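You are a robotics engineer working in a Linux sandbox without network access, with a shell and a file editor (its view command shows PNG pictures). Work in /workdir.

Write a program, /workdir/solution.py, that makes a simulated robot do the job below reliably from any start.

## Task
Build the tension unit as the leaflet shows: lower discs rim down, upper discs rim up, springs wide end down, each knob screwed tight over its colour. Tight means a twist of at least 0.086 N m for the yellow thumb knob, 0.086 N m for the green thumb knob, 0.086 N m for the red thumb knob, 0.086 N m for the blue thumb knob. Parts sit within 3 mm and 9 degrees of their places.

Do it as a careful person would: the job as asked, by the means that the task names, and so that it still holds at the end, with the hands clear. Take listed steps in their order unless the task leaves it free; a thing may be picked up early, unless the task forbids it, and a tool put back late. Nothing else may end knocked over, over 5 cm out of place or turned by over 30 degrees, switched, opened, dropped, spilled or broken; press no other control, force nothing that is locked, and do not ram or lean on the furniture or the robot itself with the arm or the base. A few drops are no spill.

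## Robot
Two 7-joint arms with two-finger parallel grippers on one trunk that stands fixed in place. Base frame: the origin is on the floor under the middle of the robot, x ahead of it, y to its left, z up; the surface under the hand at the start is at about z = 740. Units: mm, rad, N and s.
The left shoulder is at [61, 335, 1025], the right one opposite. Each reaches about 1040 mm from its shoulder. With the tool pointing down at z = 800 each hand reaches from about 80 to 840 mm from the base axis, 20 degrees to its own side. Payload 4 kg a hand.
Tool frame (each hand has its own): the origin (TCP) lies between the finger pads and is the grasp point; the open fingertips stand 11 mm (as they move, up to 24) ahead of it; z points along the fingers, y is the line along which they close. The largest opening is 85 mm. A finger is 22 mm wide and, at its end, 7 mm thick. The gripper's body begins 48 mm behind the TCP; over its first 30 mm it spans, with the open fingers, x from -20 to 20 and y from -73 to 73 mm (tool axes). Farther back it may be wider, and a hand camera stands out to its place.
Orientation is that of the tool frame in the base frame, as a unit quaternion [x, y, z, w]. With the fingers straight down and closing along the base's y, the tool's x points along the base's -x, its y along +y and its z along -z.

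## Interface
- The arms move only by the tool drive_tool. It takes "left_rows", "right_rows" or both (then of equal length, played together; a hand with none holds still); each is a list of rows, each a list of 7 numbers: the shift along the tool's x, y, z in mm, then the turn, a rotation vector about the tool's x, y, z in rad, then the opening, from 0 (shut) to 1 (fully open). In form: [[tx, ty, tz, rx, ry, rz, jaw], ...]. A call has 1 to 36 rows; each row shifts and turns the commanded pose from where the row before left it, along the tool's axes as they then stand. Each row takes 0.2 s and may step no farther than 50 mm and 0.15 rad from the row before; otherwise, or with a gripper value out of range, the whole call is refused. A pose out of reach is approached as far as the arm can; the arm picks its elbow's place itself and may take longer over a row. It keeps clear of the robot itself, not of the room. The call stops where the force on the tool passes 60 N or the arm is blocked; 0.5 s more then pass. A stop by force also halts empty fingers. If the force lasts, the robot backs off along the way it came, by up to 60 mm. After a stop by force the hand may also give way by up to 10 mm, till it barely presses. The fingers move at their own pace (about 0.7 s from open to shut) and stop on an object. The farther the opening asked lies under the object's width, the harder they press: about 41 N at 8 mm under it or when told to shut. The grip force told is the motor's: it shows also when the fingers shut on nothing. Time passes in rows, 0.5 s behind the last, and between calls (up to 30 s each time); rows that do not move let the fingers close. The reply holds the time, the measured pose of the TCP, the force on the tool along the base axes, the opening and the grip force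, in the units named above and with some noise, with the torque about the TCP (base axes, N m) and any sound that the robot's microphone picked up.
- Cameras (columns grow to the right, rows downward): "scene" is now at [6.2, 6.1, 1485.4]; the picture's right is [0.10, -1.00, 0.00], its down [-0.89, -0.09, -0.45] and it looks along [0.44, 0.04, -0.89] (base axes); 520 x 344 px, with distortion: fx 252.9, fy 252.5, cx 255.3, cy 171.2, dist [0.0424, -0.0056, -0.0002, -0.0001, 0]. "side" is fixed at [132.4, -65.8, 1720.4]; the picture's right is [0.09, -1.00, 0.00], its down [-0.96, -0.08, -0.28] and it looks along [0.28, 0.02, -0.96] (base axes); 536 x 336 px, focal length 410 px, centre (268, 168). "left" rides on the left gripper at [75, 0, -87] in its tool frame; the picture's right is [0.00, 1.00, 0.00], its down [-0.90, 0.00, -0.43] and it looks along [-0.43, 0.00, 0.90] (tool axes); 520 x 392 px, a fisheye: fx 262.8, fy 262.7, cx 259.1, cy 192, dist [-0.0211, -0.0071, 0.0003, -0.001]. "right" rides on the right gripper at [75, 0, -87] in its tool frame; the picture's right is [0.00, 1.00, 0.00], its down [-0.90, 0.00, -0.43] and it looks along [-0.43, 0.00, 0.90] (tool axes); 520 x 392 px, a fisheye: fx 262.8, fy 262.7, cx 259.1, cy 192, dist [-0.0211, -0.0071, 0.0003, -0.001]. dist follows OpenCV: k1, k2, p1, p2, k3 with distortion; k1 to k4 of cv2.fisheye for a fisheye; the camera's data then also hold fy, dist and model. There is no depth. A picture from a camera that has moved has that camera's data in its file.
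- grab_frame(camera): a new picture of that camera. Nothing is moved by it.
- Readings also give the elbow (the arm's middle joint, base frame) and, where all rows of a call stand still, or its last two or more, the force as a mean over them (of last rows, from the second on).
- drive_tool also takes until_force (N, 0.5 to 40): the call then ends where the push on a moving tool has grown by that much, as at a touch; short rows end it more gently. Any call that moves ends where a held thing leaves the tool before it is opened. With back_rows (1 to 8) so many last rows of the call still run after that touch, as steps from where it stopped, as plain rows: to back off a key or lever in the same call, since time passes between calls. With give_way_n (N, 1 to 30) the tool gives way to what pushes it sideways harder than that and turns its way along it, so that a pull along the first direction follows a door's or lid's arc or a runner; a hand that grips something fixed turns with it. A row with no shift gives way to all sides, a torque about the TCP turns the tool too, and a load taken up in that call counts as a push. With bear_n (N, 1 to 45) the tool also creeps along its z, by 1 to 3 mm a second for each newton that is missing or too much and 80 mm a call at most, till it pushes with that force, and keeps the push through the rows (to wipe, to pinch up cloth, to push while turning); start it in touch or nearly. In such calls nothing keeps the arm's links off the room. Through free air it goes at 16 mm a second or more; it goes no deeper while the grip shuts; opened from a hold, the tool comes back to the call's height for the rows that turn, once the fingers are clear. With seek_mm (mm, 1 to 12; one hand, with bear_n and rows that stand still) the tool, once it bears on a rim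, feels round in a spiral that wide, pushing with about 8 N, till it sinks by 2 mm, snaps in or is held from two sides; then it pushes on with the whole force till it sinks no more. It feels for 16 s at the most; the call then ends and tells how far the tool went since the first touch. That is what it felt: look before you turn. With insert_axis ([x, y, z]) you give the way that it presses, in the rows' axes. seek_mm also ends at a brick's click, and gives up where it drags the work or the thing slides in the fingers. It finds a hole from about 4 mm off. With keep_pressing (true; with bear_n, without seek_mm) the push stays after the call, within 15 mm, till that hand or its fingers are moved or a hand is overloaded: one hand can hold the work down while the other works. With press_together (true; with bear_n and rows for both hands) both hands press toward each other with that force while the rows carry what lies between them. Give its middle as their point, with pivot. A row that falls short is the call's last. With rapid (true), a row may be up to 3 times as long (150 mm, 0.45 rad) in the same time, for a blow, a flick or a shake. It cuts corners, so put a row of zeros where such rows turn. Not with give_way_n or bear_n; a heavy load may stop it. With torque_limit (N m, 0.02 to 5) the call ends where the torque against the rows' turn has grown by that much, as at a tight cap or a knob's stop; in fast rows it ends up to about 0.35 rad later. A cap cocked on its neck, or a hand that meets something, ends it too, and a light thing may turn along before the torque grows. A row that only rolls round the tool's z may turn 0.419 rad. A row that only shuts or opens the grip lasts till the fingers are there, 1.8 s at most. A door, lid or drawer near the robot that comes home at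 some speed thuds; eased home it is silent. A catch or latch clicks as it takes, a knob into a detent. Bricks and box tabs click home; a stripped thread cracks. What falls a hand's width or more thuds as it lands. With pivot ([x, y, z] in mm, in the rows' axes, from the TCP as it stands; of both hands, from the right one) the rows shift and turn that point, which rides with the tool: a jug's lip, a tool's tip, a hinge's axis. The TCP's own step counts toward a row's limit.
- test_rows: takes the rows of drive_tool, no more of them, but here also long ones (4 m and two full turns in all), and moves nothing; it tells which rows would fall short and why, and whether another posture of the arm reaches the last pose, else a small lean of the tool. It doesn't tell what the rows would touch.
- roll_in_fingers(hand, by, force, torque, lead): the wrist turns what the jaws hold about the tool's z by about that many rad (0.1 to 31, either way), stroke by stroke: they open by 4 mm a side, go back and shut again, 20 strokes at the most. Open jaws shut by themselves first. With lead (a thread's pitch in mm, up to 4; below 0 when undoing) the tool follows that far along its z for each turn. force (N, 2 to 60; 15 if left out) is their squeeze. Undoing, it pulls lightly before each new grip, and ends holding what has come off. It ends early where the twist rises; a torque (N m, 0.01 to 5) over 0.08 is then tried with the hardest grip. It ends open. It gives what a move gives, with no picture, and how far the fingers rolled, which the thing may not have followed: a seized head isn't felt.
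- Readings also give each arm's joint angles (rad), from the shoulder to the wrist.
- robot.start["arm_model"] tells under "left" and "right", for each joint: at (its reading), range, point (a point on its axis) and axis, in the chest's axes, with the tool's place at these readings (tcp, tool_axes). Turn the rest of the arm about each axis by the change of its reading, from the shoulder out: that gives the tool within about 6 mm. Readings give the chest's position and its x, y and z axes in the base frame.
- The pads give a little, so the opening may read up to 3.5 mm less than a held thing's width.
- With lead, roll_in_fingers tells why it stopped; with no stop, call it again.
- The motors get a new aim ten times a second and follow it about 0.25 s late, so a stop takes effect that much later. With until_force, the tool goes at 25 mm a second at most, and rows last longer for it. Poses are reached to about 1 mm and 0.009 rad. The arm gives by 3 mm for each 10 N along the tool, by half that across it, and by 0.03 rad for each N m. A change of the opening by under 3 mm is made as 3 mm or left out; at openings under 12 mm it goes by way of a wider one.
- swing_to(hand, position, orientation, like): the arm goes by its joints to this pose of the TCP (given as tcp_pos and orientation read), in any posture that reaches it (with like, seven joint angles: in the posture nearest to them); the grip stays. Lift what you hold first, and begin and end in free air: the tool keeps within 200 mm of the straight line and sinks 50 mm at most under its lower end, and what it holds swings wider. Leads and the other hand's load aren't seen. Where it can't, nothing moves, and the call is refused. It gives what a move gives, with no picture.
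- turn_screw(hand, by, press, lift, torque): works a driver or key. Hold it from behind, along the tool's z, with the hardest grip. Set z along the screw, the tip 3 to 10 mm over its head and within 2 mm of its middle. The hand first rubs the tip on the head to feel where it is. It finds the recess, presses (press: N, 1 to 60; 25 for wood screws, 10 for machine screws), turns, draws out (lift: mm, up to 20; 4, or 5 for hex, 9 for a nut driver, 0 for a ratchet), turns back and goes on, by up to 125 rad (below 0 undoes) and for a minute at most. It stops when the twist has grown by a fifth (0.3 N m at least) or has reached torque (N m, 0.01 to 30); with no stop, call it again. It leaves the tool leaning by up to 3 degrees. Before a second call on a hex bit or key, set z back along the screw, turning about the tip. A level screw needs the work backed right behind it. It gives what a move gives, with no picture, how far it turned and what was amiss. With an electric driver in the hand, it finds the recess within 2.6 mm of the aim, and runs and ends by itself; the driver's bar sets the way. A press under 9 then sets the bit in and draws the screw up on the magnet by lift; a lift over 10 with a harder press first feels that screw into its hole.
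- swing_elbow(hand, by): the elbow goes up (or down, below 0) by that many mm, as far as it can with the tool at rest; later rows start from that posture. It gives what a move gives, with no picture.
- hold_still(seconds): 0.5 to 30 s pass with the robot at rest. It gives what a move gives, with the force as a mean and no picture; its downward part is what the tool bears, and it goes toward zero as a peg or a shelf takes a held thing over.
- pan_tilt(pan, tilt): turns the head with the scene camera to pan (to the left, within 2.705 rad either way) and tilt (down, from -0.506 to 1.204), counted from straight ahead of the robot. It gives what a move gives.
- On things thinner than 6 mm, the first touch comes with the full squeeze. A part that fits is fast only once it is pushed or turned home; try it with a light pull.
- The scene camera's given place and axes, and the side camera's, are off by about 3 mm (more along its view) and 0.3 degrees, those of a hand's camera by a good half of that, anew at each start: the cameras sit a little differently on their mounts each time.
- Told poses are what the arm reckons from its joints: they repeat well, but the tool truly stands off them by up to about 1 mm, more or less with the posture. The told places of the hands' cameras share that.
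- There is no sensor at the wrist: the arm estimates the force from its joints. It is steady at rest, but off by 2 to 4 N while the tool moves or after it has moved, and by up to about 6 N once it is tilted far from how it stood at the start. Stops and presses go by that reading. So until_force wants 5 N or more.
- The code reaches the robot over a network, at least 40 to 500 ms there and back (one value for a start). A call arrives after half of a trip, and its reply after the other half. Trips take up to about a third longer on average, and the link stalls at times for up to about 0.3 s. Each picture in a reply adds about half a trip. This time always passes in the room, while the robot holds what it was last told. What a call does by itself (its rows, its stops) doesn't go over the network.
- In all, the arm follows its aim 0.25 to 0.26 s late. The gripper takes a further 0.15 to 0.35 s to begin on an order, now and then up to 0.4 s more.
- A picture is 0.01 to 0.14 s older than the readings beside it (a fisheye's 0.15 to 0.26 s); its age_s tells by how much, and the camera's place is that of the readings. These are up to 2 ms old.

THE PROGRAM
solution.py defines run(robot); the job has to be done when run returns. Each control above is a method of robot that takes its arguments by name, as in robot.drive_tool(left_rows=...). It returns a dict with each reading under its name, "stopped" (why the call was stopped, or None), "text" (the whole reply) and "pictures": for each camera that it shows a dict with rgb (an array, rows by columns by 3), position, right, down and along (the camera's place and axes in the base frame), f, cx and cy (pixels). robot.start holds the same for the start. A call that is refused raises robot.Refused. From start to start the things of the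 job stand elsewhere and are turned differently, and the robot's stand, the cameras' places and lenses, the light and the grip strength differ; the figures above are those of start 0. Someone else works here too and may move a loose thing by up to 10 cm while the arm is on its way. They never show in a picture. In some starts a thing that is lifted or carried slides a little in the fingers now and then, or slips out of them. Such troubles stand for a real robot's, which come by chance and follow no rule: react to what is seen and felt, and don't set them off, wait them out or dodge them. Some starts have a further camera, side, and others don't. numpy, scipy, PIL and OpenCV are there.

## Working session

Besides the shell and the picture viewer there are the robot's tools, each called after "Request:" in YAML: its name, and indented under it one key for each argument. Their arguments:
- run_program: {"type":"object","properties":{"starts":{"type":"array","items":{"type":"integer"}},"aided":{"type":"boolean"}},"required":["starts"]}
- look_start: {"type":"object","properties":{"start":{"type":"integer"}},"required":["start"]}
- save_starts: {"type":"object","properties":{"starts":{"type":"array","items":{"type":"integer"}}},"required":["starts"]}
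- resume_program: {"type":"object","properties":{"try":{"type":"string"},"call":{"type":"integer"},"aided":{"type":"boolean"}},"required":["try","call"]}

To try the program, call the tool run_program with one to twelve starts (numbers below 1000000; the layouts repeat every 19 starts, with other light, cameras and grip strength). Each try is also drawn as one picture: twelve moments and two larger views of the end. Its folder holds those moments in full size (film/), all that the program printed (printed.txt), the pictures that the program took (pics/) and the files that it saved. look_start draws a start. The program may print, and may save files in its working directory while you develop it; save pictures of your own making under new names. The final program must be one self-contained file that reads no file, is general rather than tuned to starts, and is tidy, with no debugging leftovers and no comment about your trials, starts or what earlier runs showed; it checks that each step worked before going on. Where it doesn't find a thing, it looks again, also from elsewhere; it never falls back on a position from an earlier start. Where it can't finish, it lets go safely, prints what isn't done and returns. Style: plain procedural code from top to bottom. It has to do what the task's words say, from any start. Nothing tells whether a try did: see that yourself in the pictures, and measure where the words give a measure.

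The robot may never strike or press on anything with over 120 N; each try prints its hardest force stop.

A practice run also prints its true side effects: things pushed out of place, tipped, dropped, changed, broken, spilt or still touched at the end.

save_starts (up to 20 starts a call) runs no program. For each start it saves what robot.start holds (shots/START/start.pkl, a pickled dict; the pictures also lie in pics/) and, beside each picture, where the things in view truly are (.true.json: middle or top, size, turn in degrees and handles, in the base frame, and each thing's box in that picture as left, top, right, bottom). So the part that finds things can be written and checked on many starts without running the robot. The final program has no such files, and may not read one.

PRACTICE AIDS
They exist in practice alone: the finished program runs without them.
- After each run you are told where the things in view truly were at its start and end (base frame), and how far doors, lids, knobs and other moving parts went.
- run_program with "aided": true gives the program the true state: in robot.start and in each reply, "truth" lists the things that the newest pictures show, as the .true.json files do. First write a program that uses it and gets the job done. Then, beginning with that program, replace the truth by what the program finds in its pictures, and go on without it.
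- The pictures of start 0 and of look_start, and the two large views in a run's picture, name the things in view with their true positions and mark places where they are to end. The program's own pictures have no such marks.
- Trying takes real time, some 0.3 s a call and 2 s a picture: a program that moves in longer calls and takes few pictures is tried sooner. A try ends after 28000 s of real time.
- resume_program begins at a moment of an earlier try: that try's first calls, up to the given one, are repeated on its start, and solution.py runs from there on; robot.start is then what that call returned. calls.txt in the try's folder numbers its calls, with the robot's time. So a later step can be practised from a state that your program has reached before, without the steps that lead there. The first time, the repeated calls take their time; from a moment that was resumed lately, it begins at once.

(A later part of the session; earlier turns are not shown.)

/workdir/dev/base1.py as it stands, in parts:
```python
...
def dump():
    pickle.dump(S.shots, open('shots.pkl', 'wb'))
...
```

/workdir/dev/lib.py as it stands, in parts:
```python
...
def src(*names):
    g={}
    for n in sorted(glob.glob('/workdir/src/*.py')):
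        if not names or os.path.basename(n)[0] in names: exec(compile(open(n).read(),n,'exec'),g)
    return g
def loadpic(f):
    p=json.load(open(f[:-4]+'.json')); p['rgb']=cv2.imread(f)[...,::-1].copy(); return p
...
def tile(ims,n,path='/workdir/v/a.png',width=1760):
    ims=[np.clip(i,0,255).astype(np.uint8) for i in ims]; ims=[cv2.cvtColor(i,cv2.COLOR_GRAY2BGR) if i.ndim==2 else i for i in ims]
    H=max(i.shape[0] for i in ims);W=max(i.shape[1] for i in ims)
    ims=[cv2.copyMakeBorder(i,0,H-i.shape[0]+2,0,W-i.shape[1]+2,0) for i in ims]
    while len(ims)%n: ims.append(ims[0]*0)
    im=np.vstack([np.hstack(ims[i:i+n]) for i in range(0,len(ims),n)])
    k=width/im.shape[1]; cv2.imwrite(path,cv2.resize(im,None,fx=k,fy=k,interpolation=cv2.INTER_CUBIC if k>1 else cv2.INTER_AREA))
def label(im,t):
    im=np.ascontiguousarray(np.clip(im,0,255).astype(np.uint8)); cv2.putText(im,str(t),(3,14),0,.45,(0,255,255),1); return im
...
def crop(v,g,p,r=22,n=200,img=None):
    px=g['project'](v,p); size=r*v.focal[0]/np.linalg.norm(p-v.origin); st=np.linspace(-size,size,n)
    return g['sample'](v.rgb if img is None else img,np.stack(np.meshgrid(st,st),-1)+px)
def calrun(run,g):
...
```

View /workdir/v/035_start41.png

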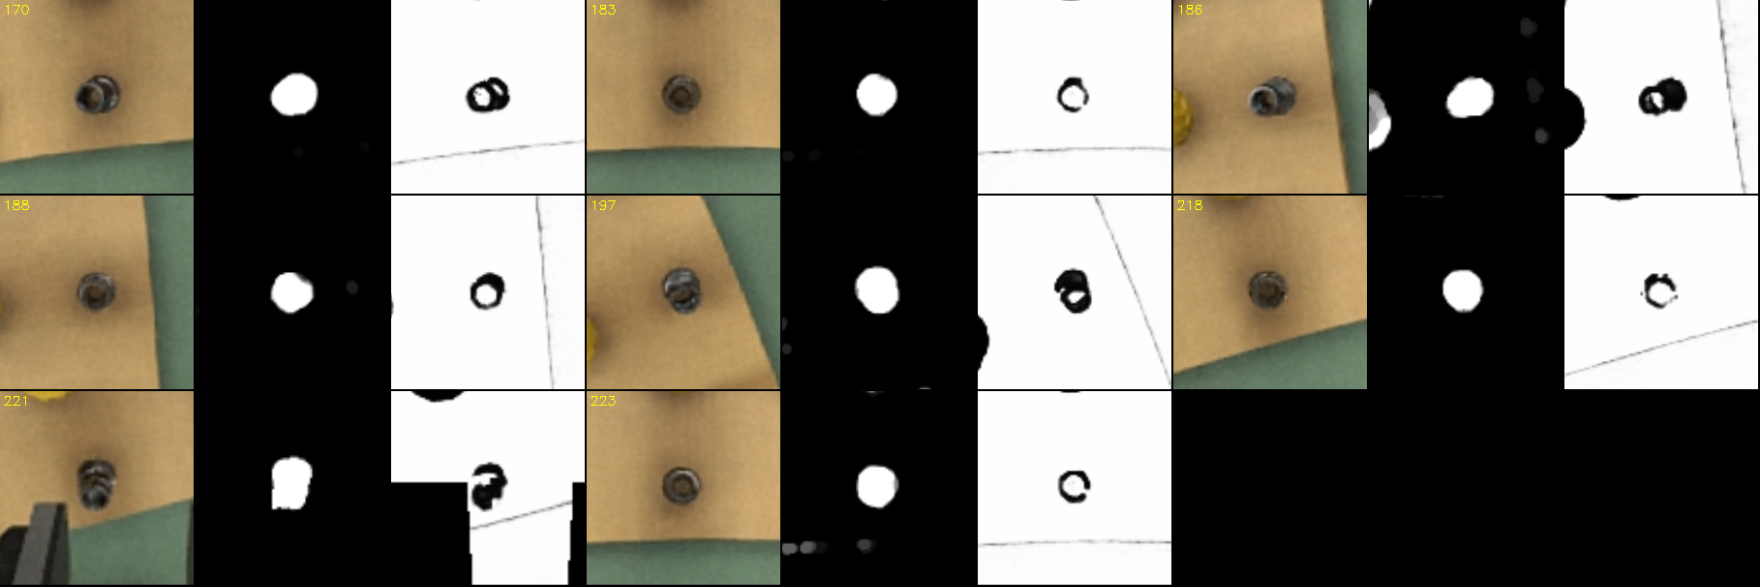

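```bash
cd /workdir/dev; python - <<'E'
from lib import *
g=src()
run='035_start41'
P,cal=calrun(run,g); ims=[]
for n in (197,218,223,236):
    h,f=P[n]; b,m,c=cal[h]; v=g['classify'](g['make_view'](loadpic(f),m),c,27)
    ims+=[label(v.rgb[...,::-1],n),255*v.maps['spring'],255*v.maps['floor']]
tile(ims,3)
E
```

```text
(no output)
```

View /workdir/v/a.png

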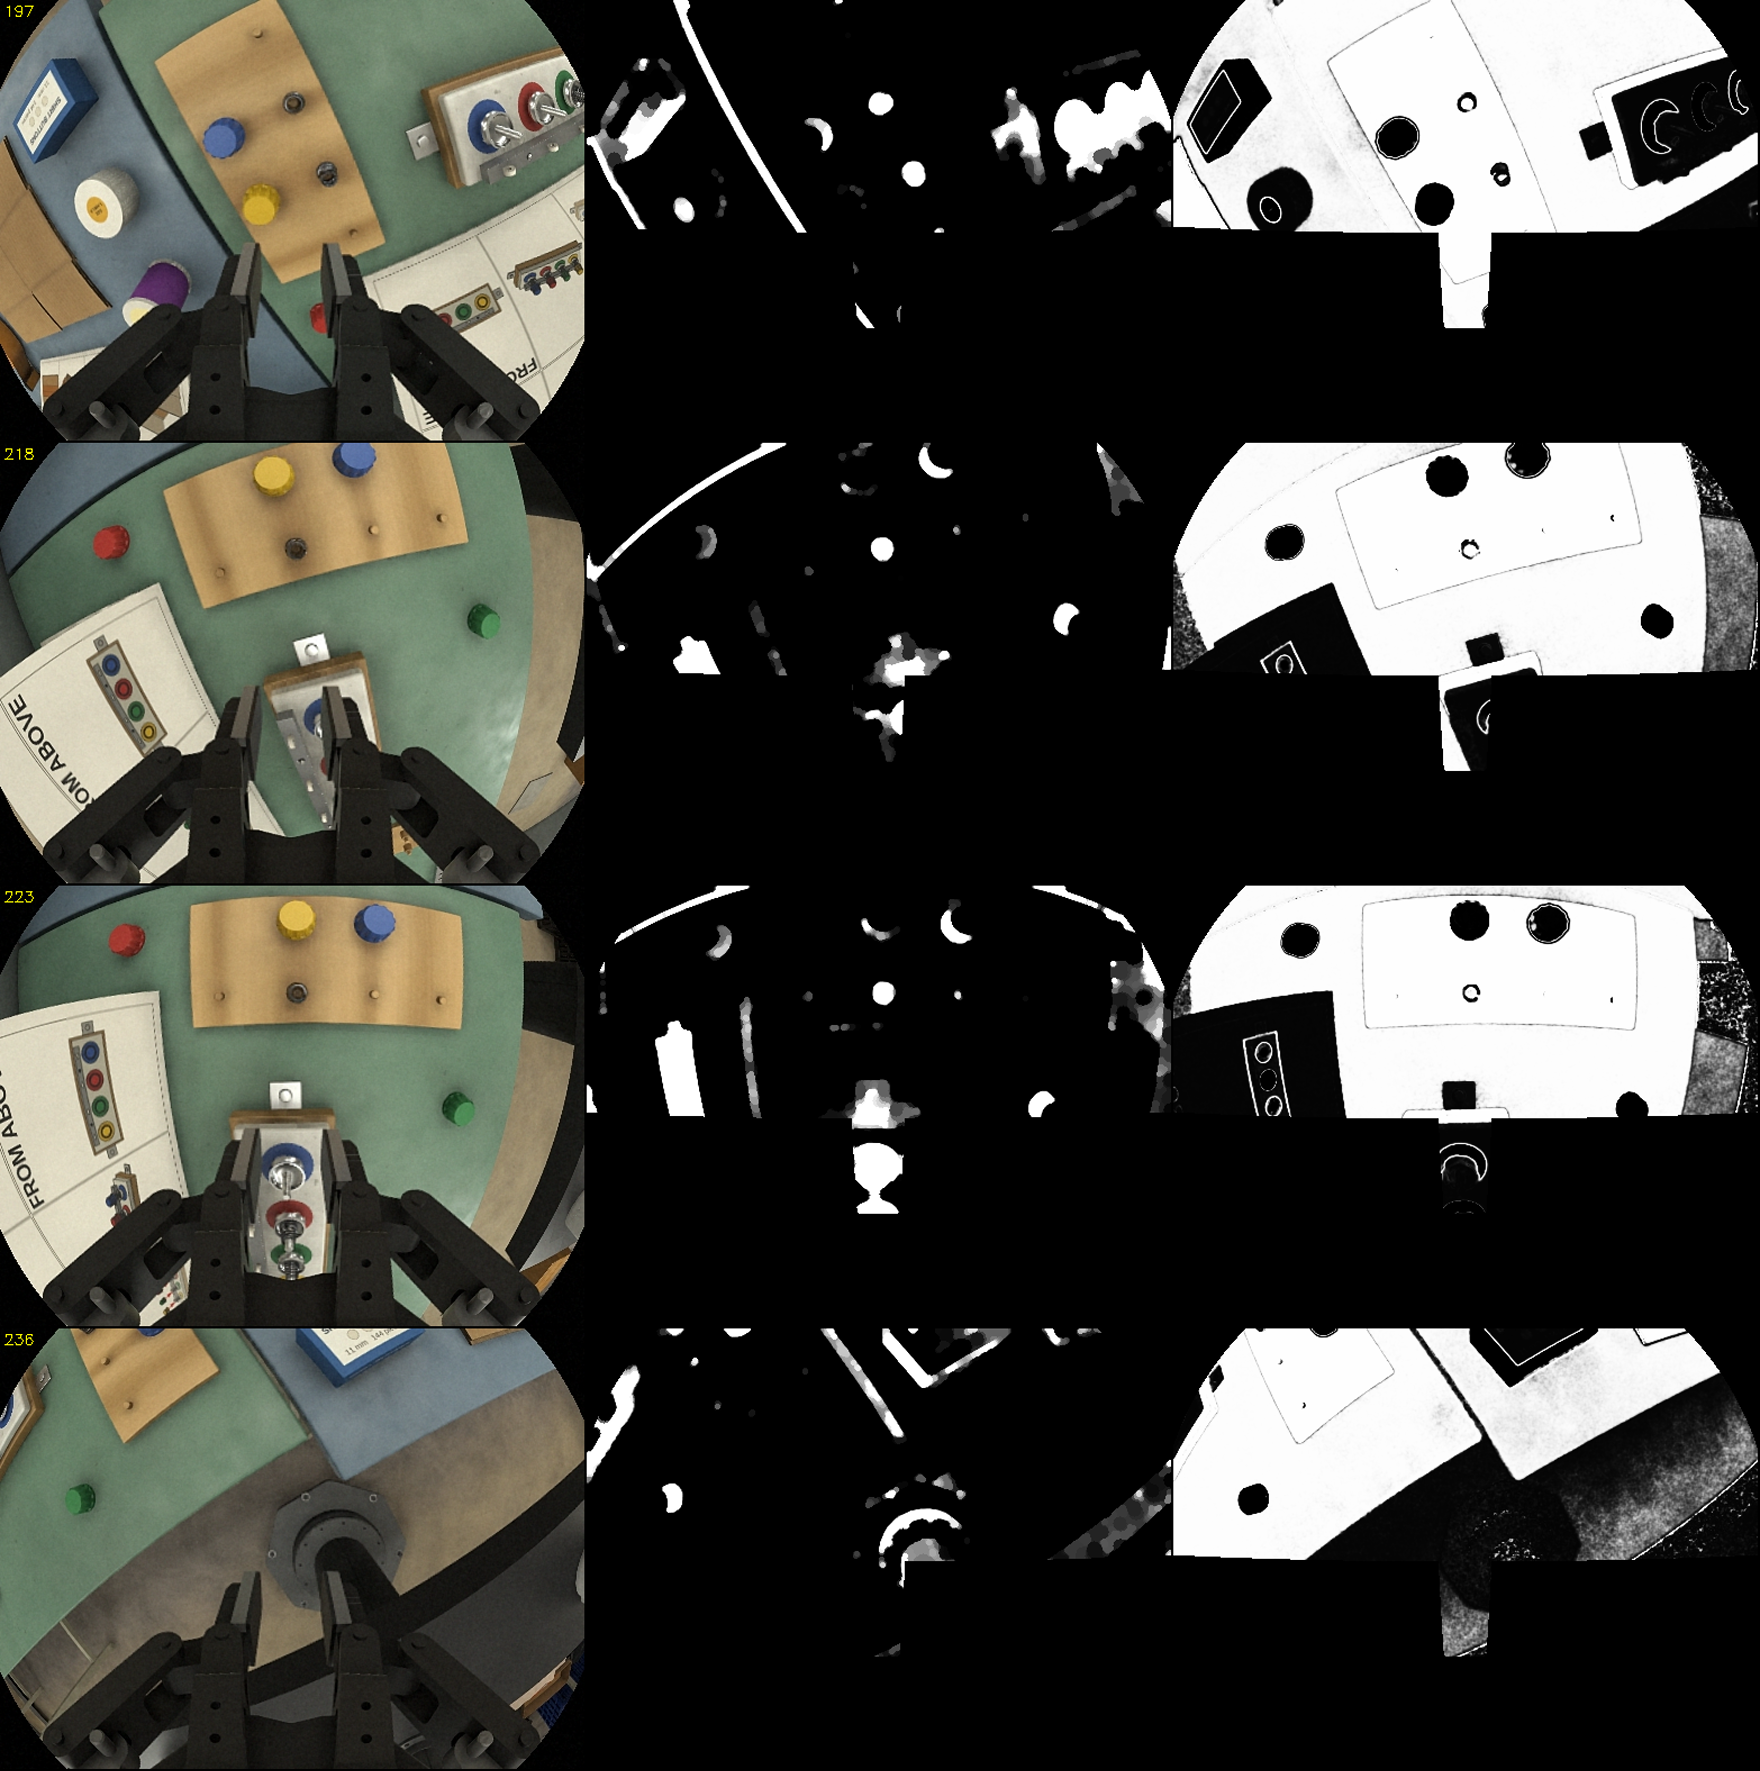

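```bash
cd /workdir/dev; nproc; ls ../runs | tr '\n' ' '; cat > t51.py <<'E'
from lib import *
from multiprocessing import Pool
cv2.setNumThreads(1)
g=src()
def one(run):
    try: P,cal=calrun(run,g)
    except Exception as e: print(run,'fail',e); return []
    out=[]; b=cal['left'][0]; table=b[2]-28
    grid=g['level_grid'](b[:2]-[260,420],b[:2]+[300,480],table+12,2.)
    ahead=grid[...,0]-b[0]; aside=abs(grid[...,1]-b[1])
    top=(ahead>-211)&((abs(ahead)>14)|(aside>136))
    ns=[n for n in sorted(P) if P[n][0] in cal]
    if len(ns)>110: ns=ns[:13]+[ns[i] for i in np.linspace(13,len(ns)-1,97).astype(int)]
    for k,n in enumerate(ns):
        h,f=P[n]; _,m,c=cal[h]; p=loadpic(f)
        v=g['classify'](g['make_view'](p,m),c,27); v.maps['log']=np.log(v.maps['light']+4)
        M={name:g['top_view']([v],grid,name) for name in ('floor','wood','metal','seen','spring','log')}
        R=g['ring_mean']; around=R(M['seen'],10.5,15.5)+.05
        score=R(M['spring'],0,4.5)*R(M['floor'],10.5,15.5)/np.maximum(around,.6)
        F=dict(score=score,notwood=R(M['metal']+M['floor']-M['wood'],0,6.5),fill6=R(M['spring'],0,6.1),iso=R(M['spring'],10.5,15.5),
               dark=R(M['log'],10.5,15.5)/np.maximum(around-.05,.1)-R(M['log'],0,5.7),wood=R(M['wood'],10.5,15.5)/around,metal=R(M['metal'],0,6.5),seen=around)
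        for i,j in np.argwhere((score==cv2.dilate(score,np.ones((11,11))))&(score>.55)&top):
            q=grid[i,j]; d=np.linalg.norm(q-v.origin)
            if d>400: continue
            out.append(dict(run=run,n=n,k=k,place=q-[b[0],b[1],0],dist=d,crop=crop(v,g,q,22,48).astype(np.uint8),**{a:float(F[a][i,j]) for a in F}))
    return out
runs=[r for r in sorted(os.listdir('../runs')) if r[:3] in ('023','035','034','033','030')]
with Pool(os.cpu_count()) as p: D=sum(p.map(one,runs,1),[])
pickle.dump(D,open('springs.pkl','wb')); print(len(D))
E
time python t51.py
```

```text
2
002_start4 003_start0 004_start0 005_start0 006_start0 007_start0 008_start0 009_start0 010_start0 011_start0 012_start0 013_start0 014_start11 014_start4 014_start7 014_start8 015_start0 015_start4 015_start7 016_start1 016_start10 016_start11 016_start12 016_start13 016_start15 016_start2 016_start3 016_start5 016_start6 016_start8 016_start9 017_start14 017_start16 017_start17 017_start18 018_start14 018_start16 018_start17 018_start18 019_start14 020_start14 021_start14 022_start14 023_start19 023_start20 023_start21 023_start22 023_start23 023_start24 023_start25 023_start26 023_start27 023_start28 023_start29 023_start30 024_start14 025_start14 026_start14 027_start14 028_start14 029_start14 030_start14 030_start16 030_start17 030_start18 031_start3 031_start8 032_start3 033_start11 033_start14 033_start3 033_start8 034_start11 034_start8 035_start31 035_start32 035_start33 035_start34 035_start35 035_start36 035_start37 035_start38 035_start39 035_start40 035_start41 035_start42 25616
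real	6m13.102s
user	11m40.743s
sys	0m6.477s
```

```bash
cd /workdir/dev; cat > t52.py <<'E'
from lib import *
import matplotlib
E
python -c "import matplotlib" 2>&1; cat > t52.py <<'E'
from lib import *
D=pickle.load(open('springs.pkl','rb'))
A={k:np.array([d[k] for d in D]) for k in ('score','notwood','fill6','iso','dark','wood','metal','dist','seen')}
def scat(x,y,m,xr,yr,t):
    im=np.full((420,560,3),255,np.uint8)
    for a,b,w in zip(A[x][m],A[y][m],A['wood'][m]):
        cv2.circle(im,(int(30+520*(a-xr[0])/(xr[1]-xr[0])),int(395-380*(b-yr[0])/(yr[1]-yr[0]))),1,(0,0,200) if w>.5 else (0,140,0),-1)
    for v in np.linspace(0,1,11):
        cv2.putText(im,'%.2f'%(xr[0]+v*(xr[1]-xr[0])),(int(18+520*v),412),0,.33,0); cv2.putText(im,'%.2f'%(yr[0]+v*(yr[1]-yr[0])),(0,int(398-380*v)),0,.33,0)
    cv2.putText(im,f'{t} x={x} y={y}',(100,12),0,.5,0); return im
ims=[]
for t,m in (('near',A['dist']<240),('far',A['dist']>=240)):
    m=m&(A['score']>.65)
    ims+=[scat('score','notwood',m,(.5,1),(0,1),t),scat('fill6','dark',m,(0,1),(-.2,1.8),t),scat('fill6','iso',m,(0,1),(0,1),t)]
tile(ims,3)
E
python t52.py
```

```text
Traceback (most recent call last):
  File "<string>", line 1, in <module>
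    import matplotlib
ModuleNotFoundError: No module named 'matplotlib'
```

View /workdir/v/a.png

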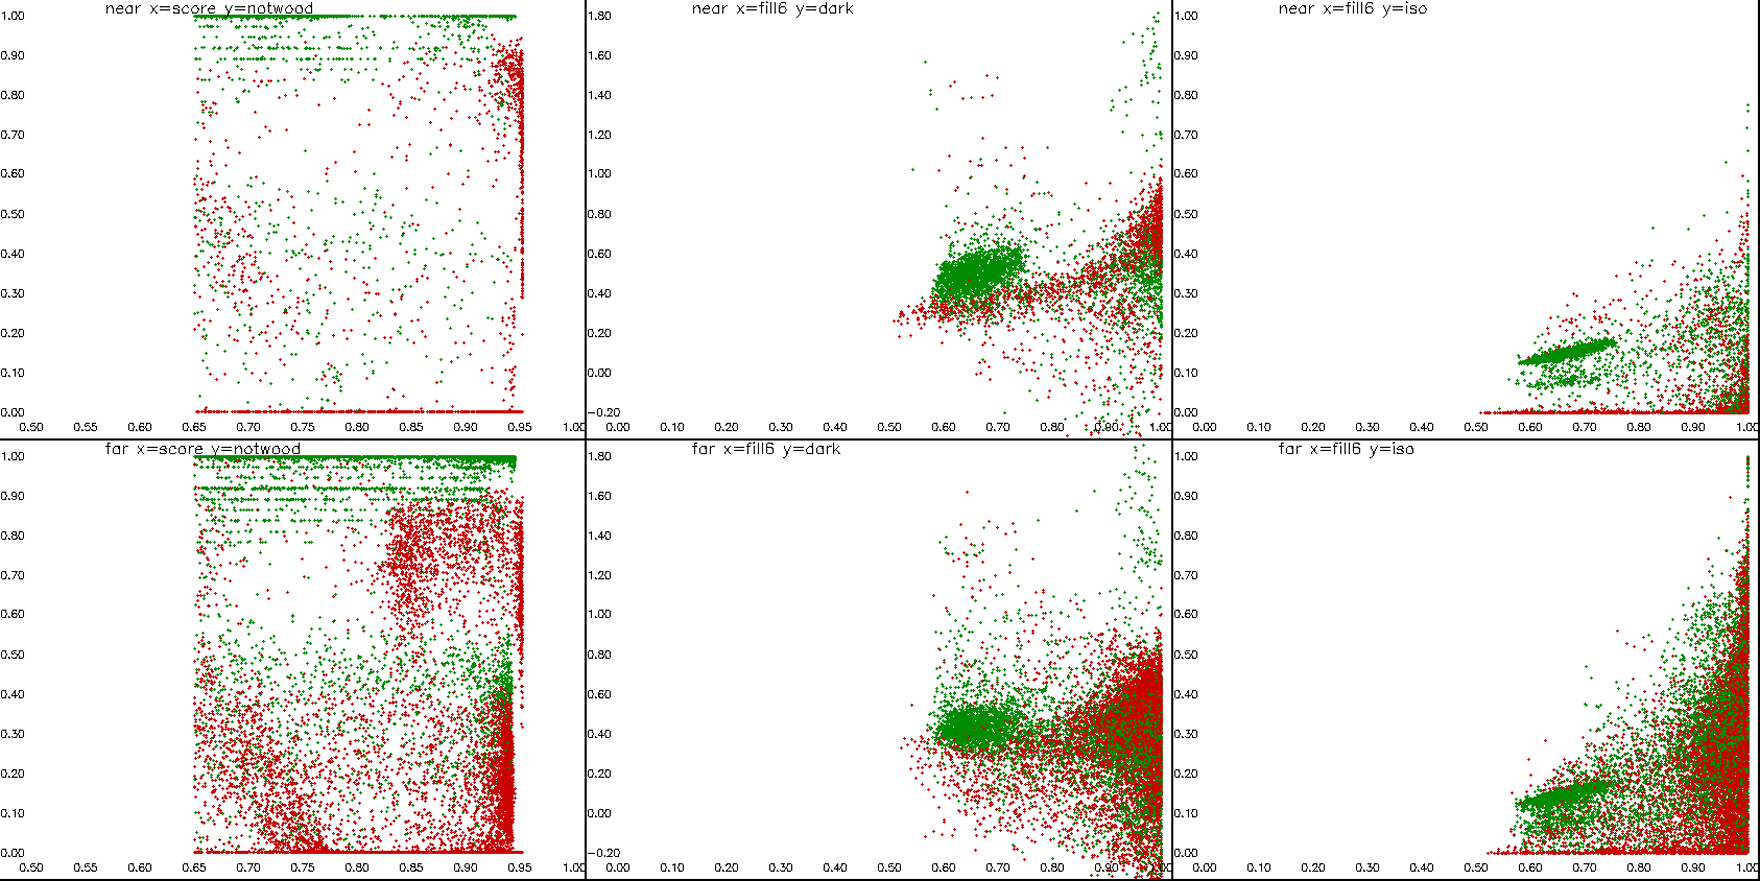

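```bash
cd /workdir/dev; cat > t53.py <<'E'
from lib import *
D=pickle.load(open('springs.pkl','rb'))
A={k:np.array([d[k] for d in D]) for k in ('score','notwood','fill6','iso','dark','wood','metal','dist','seen','k')}
rng=np.random.default_rng(0); ims=[]
def row(m,n=22):
    idx=np.flatnonzero(m); print(len(idx),end=' '); idx=rng.permutation(idx)[:n]
    r=[cv2.resize(D[i]['crop'][...,::-1],(80,80)) for i in idx]; r+= [np.zeros((80,80,3),np.uint8)]*(n-len(r)); ims.extend(r)
for m in (A['dist']<240,A['dist']>=240):
    m=m&(A['score']>.7)&(A['fill6']>.8)
    for lo,hi in ((-1,.02),(.02,.1),(.1,.2),(.2,.28),(.28,.36),(.36,.45),(.45,.6),(.6,.95),(.95,2)):
        row(m&(A['notwood']>lo)&(A['notwood']<=hi))
    print()
tile(ims,22)
E
python t53.py
```

```text
368 42 54 47 67 89 85 702 607 
2608 746 1019 757 579 520 418 2007 1901 
```

View /workdir/v/a.png

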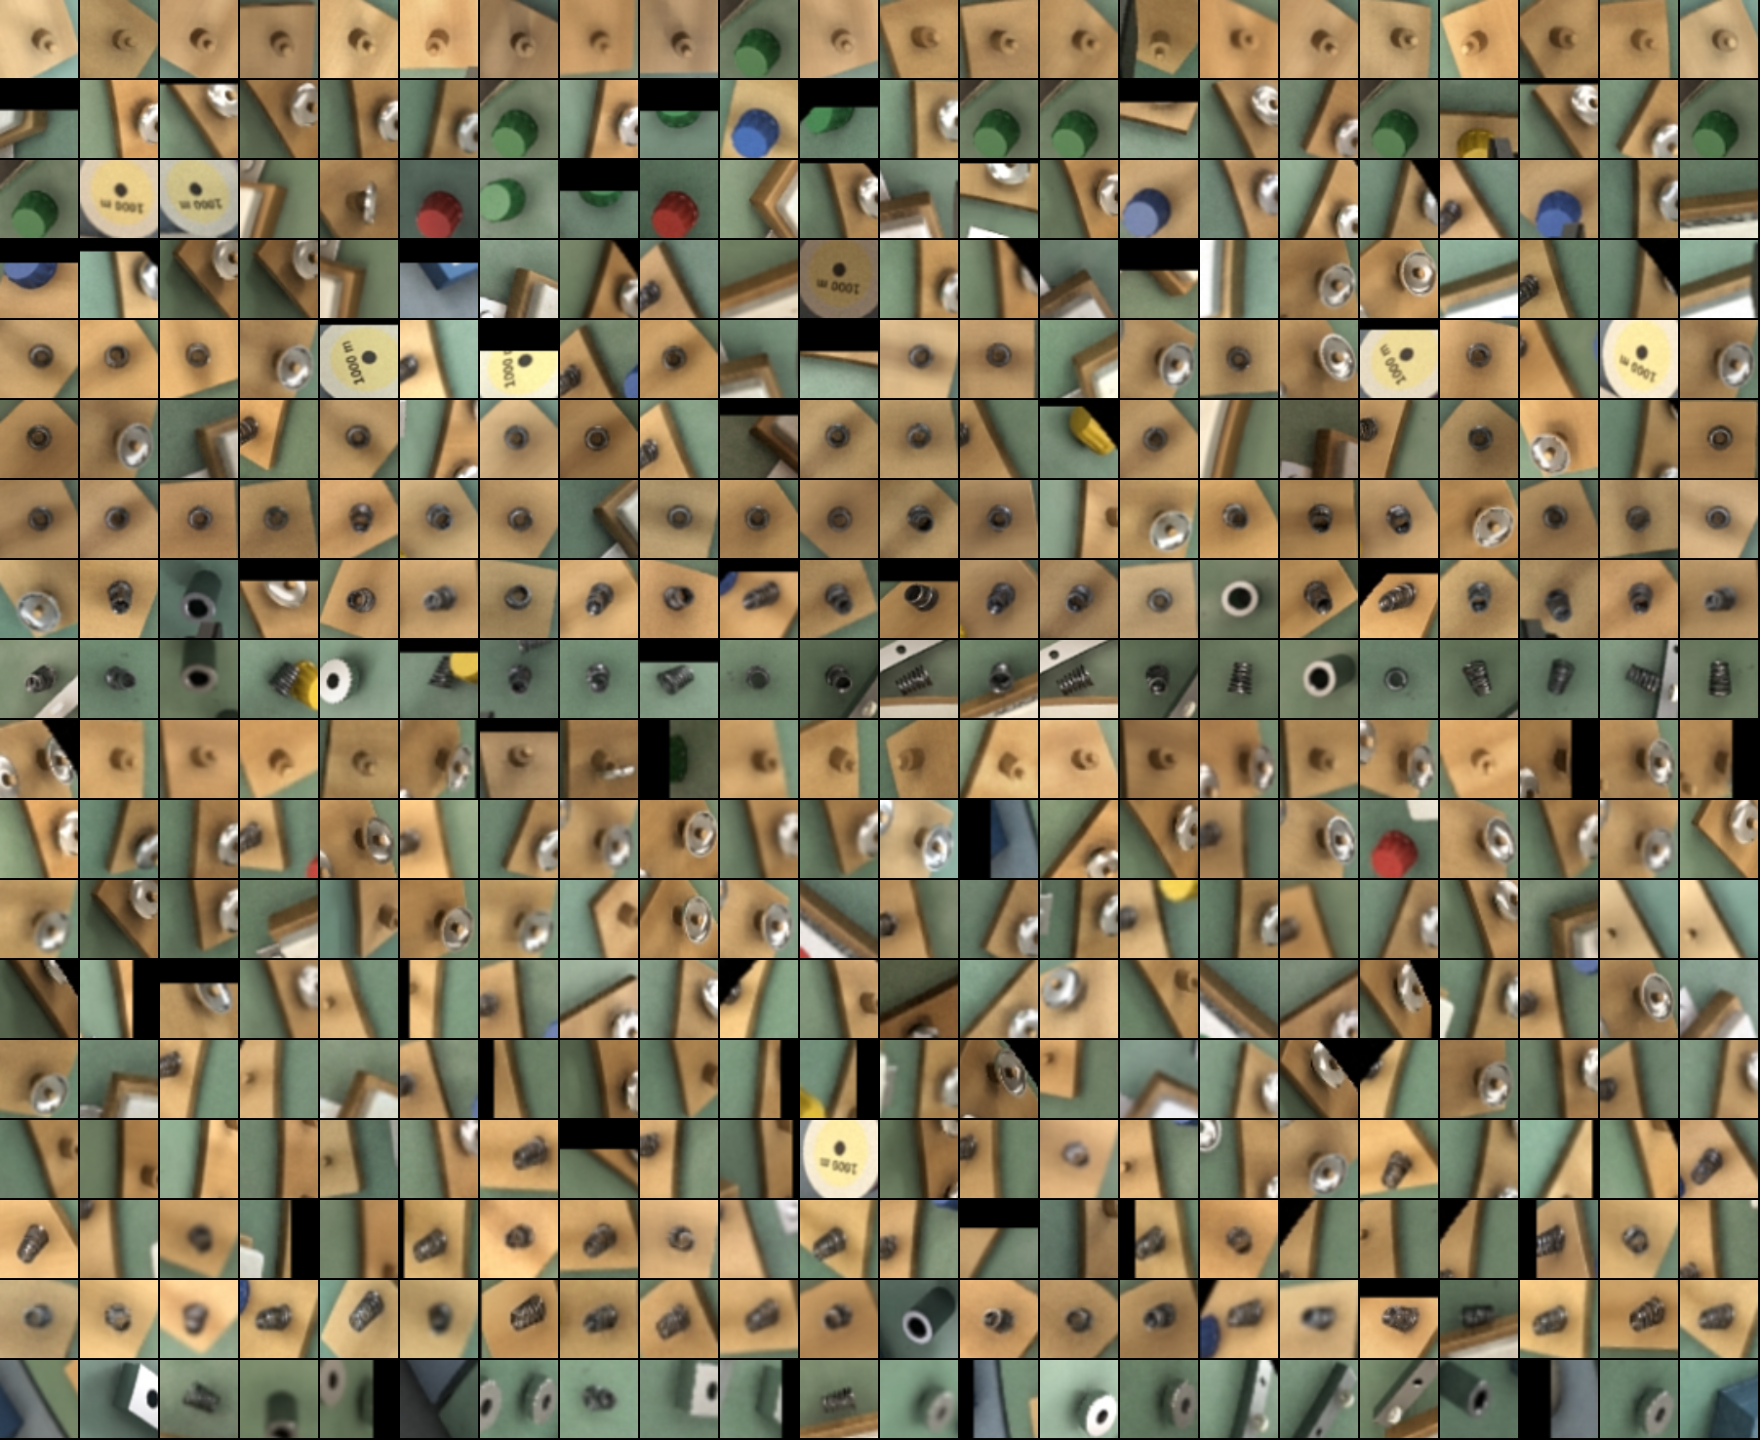

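```bash
cd /workdir/dev; python - <<'E'
s=open('t51.py').read()
s=s.replace("v.maps['log']=np.log(v.maps['light']+4)","L=v.maps['log']=np.log(v.maps['light']+4); dk=np.clip((g['morph'](L,cv2.MORPH_CLOSE,14)-L-.18)/.2,0,1); dk2=np.clip((g['morph'](L,cv2.MORPH_CLOSE,14)-L-.3)/.2,0,1); nw=v.maps['metal']+v.maps['table']; v.maps['g1']=dk*nw; v.maps['g2']=dk2*nw; v.maps['g3']=dk*v.maps['metal']")
s=s.replace("'spring','log')","'spring','log','g1','g2','g3')")
s=s.replace("seen=around)","seen=around,g1=R(M['g1'],0,6.5),g2=R(M['g2'],0,6.5),g3=R(M['g3'],0,6.5),fill55=R(M['spring'],0,5.7))")
s=s.replace("score>.55","score>.65")
open('t51.py','w').write(s)
E
time python t51.py
```

```text
19744
real	6m4.279s
user	11m48.561s
sys	0m6.900s
```

```bash
cd /workdir/dev; sed -i "s/'dist','seen')}/'dist','seen','g1','g2','g3','fill55')}/; s/ims+=\[scat.*/m=m\&(A['fill6']>.8); ims+=[scat('notwood','g1',m,(0,1),(0,1),t),scat('notwood','g2',m,(0,1),(0,1),t),scat('score','g1',m,(.5,1),(0,1),t)]/" t52.py; python t52.py
```

```text
(no output)
```

View /workdir/v/a.png

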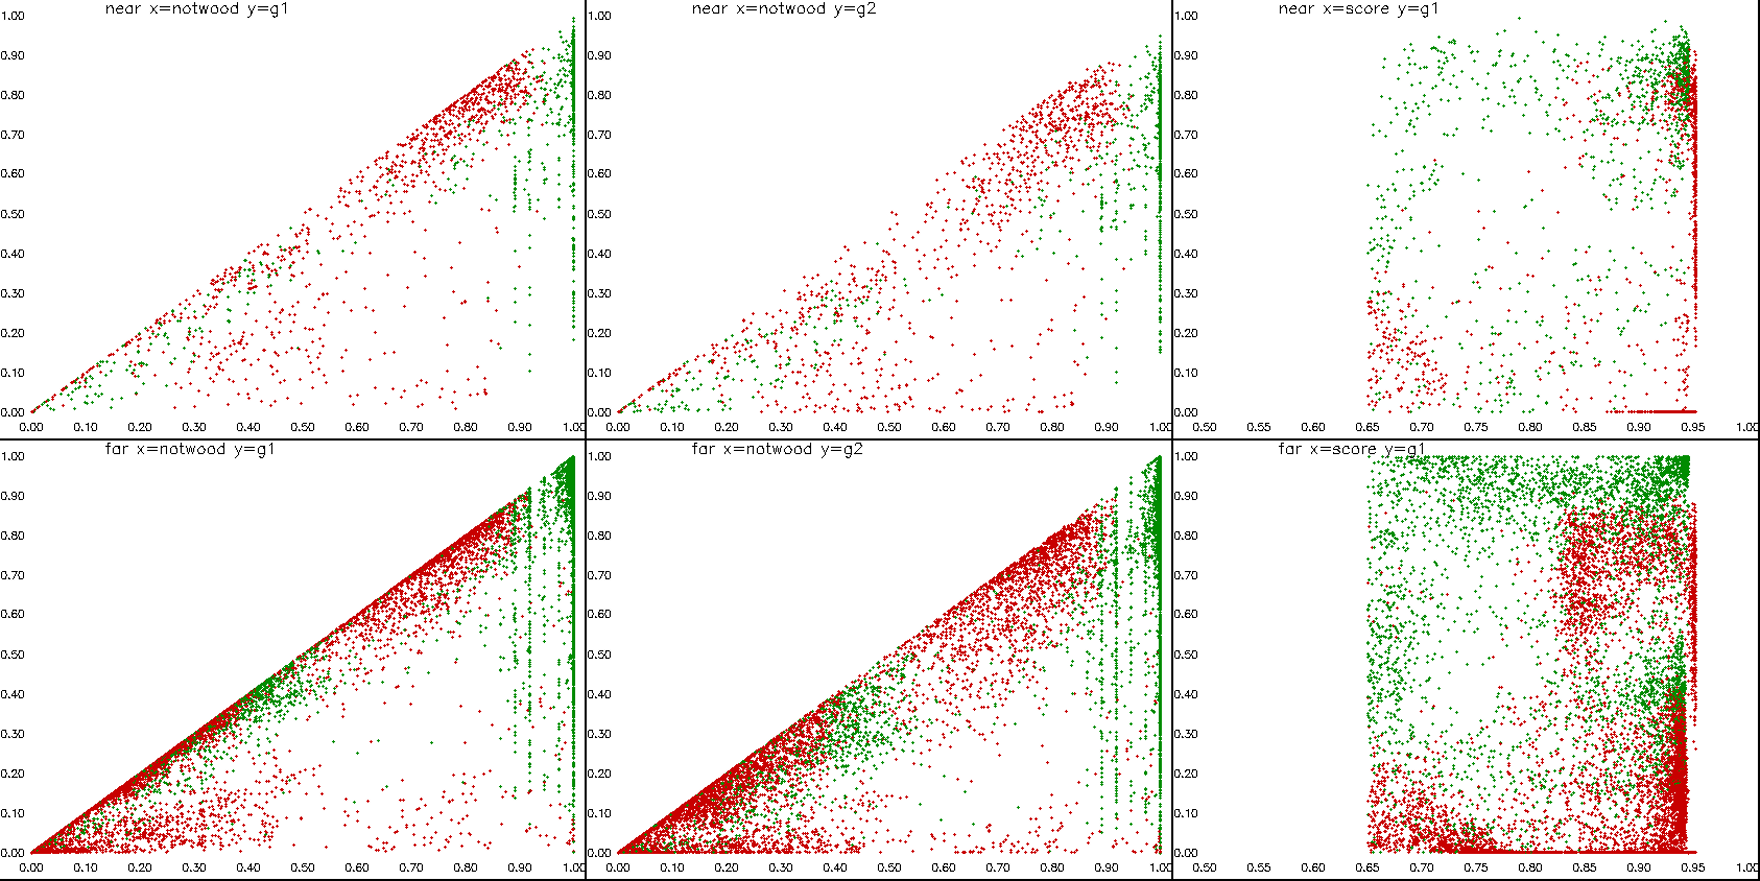

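```bash
cd /workdir/dev; cat > t53.py <<'E'
from lib import *
D=pickle.load(open('springs.pkl','rb'))
A={k:np.array([d[k] for d in D]) for k in ('score','notwood','fill6','iso','dark','wood','metal','dist','seen','k')}
old=A['score']*np.minimum(A['notwood']/.6,1)
woodshare=A['wood']*A['seen']/np.maximum(A['seen']-.05,.05)
need=np.minimum(.2+3*(1-woodshare),.6)
new=A['score']*np.minimum(A['fill6']/.9,1)*np.minimum(A['notwood']/need,1)
rng=np.random.default_rng(0); ims=[]
def row(m,n=22):
    idx=np.flatnonzero(m); print(len(idx),end=' '); idx=rng.permutation(idx)[:n]
    r=[cv2.resize(D[i]['crop'][...,::-1],(80,80)) for i in idx]; r+= [np.zeros((80,80,3),np.uint8)]*(n-len(r)); ims.extend(r)
for m in (A['dist']<240,A['dist']>=240):
    row(m&(old<.7)&(new>.7),44); row(m&(old>.7)&(new<.7)&(A['fill6']>.76),66); row(m&(old>.7)&(new<.7)&(A['fill6']<.76))
    row(m&(new>.7)&(new<.75)); row(m&(new>.75)&(new<.8));row(m&(new>.8)&(new<.85))
    print()
tile(ims,22)
E
python t53.py
```

```text
72 48 1331 85 57 68 
74 170 1163 463 381 726 
```

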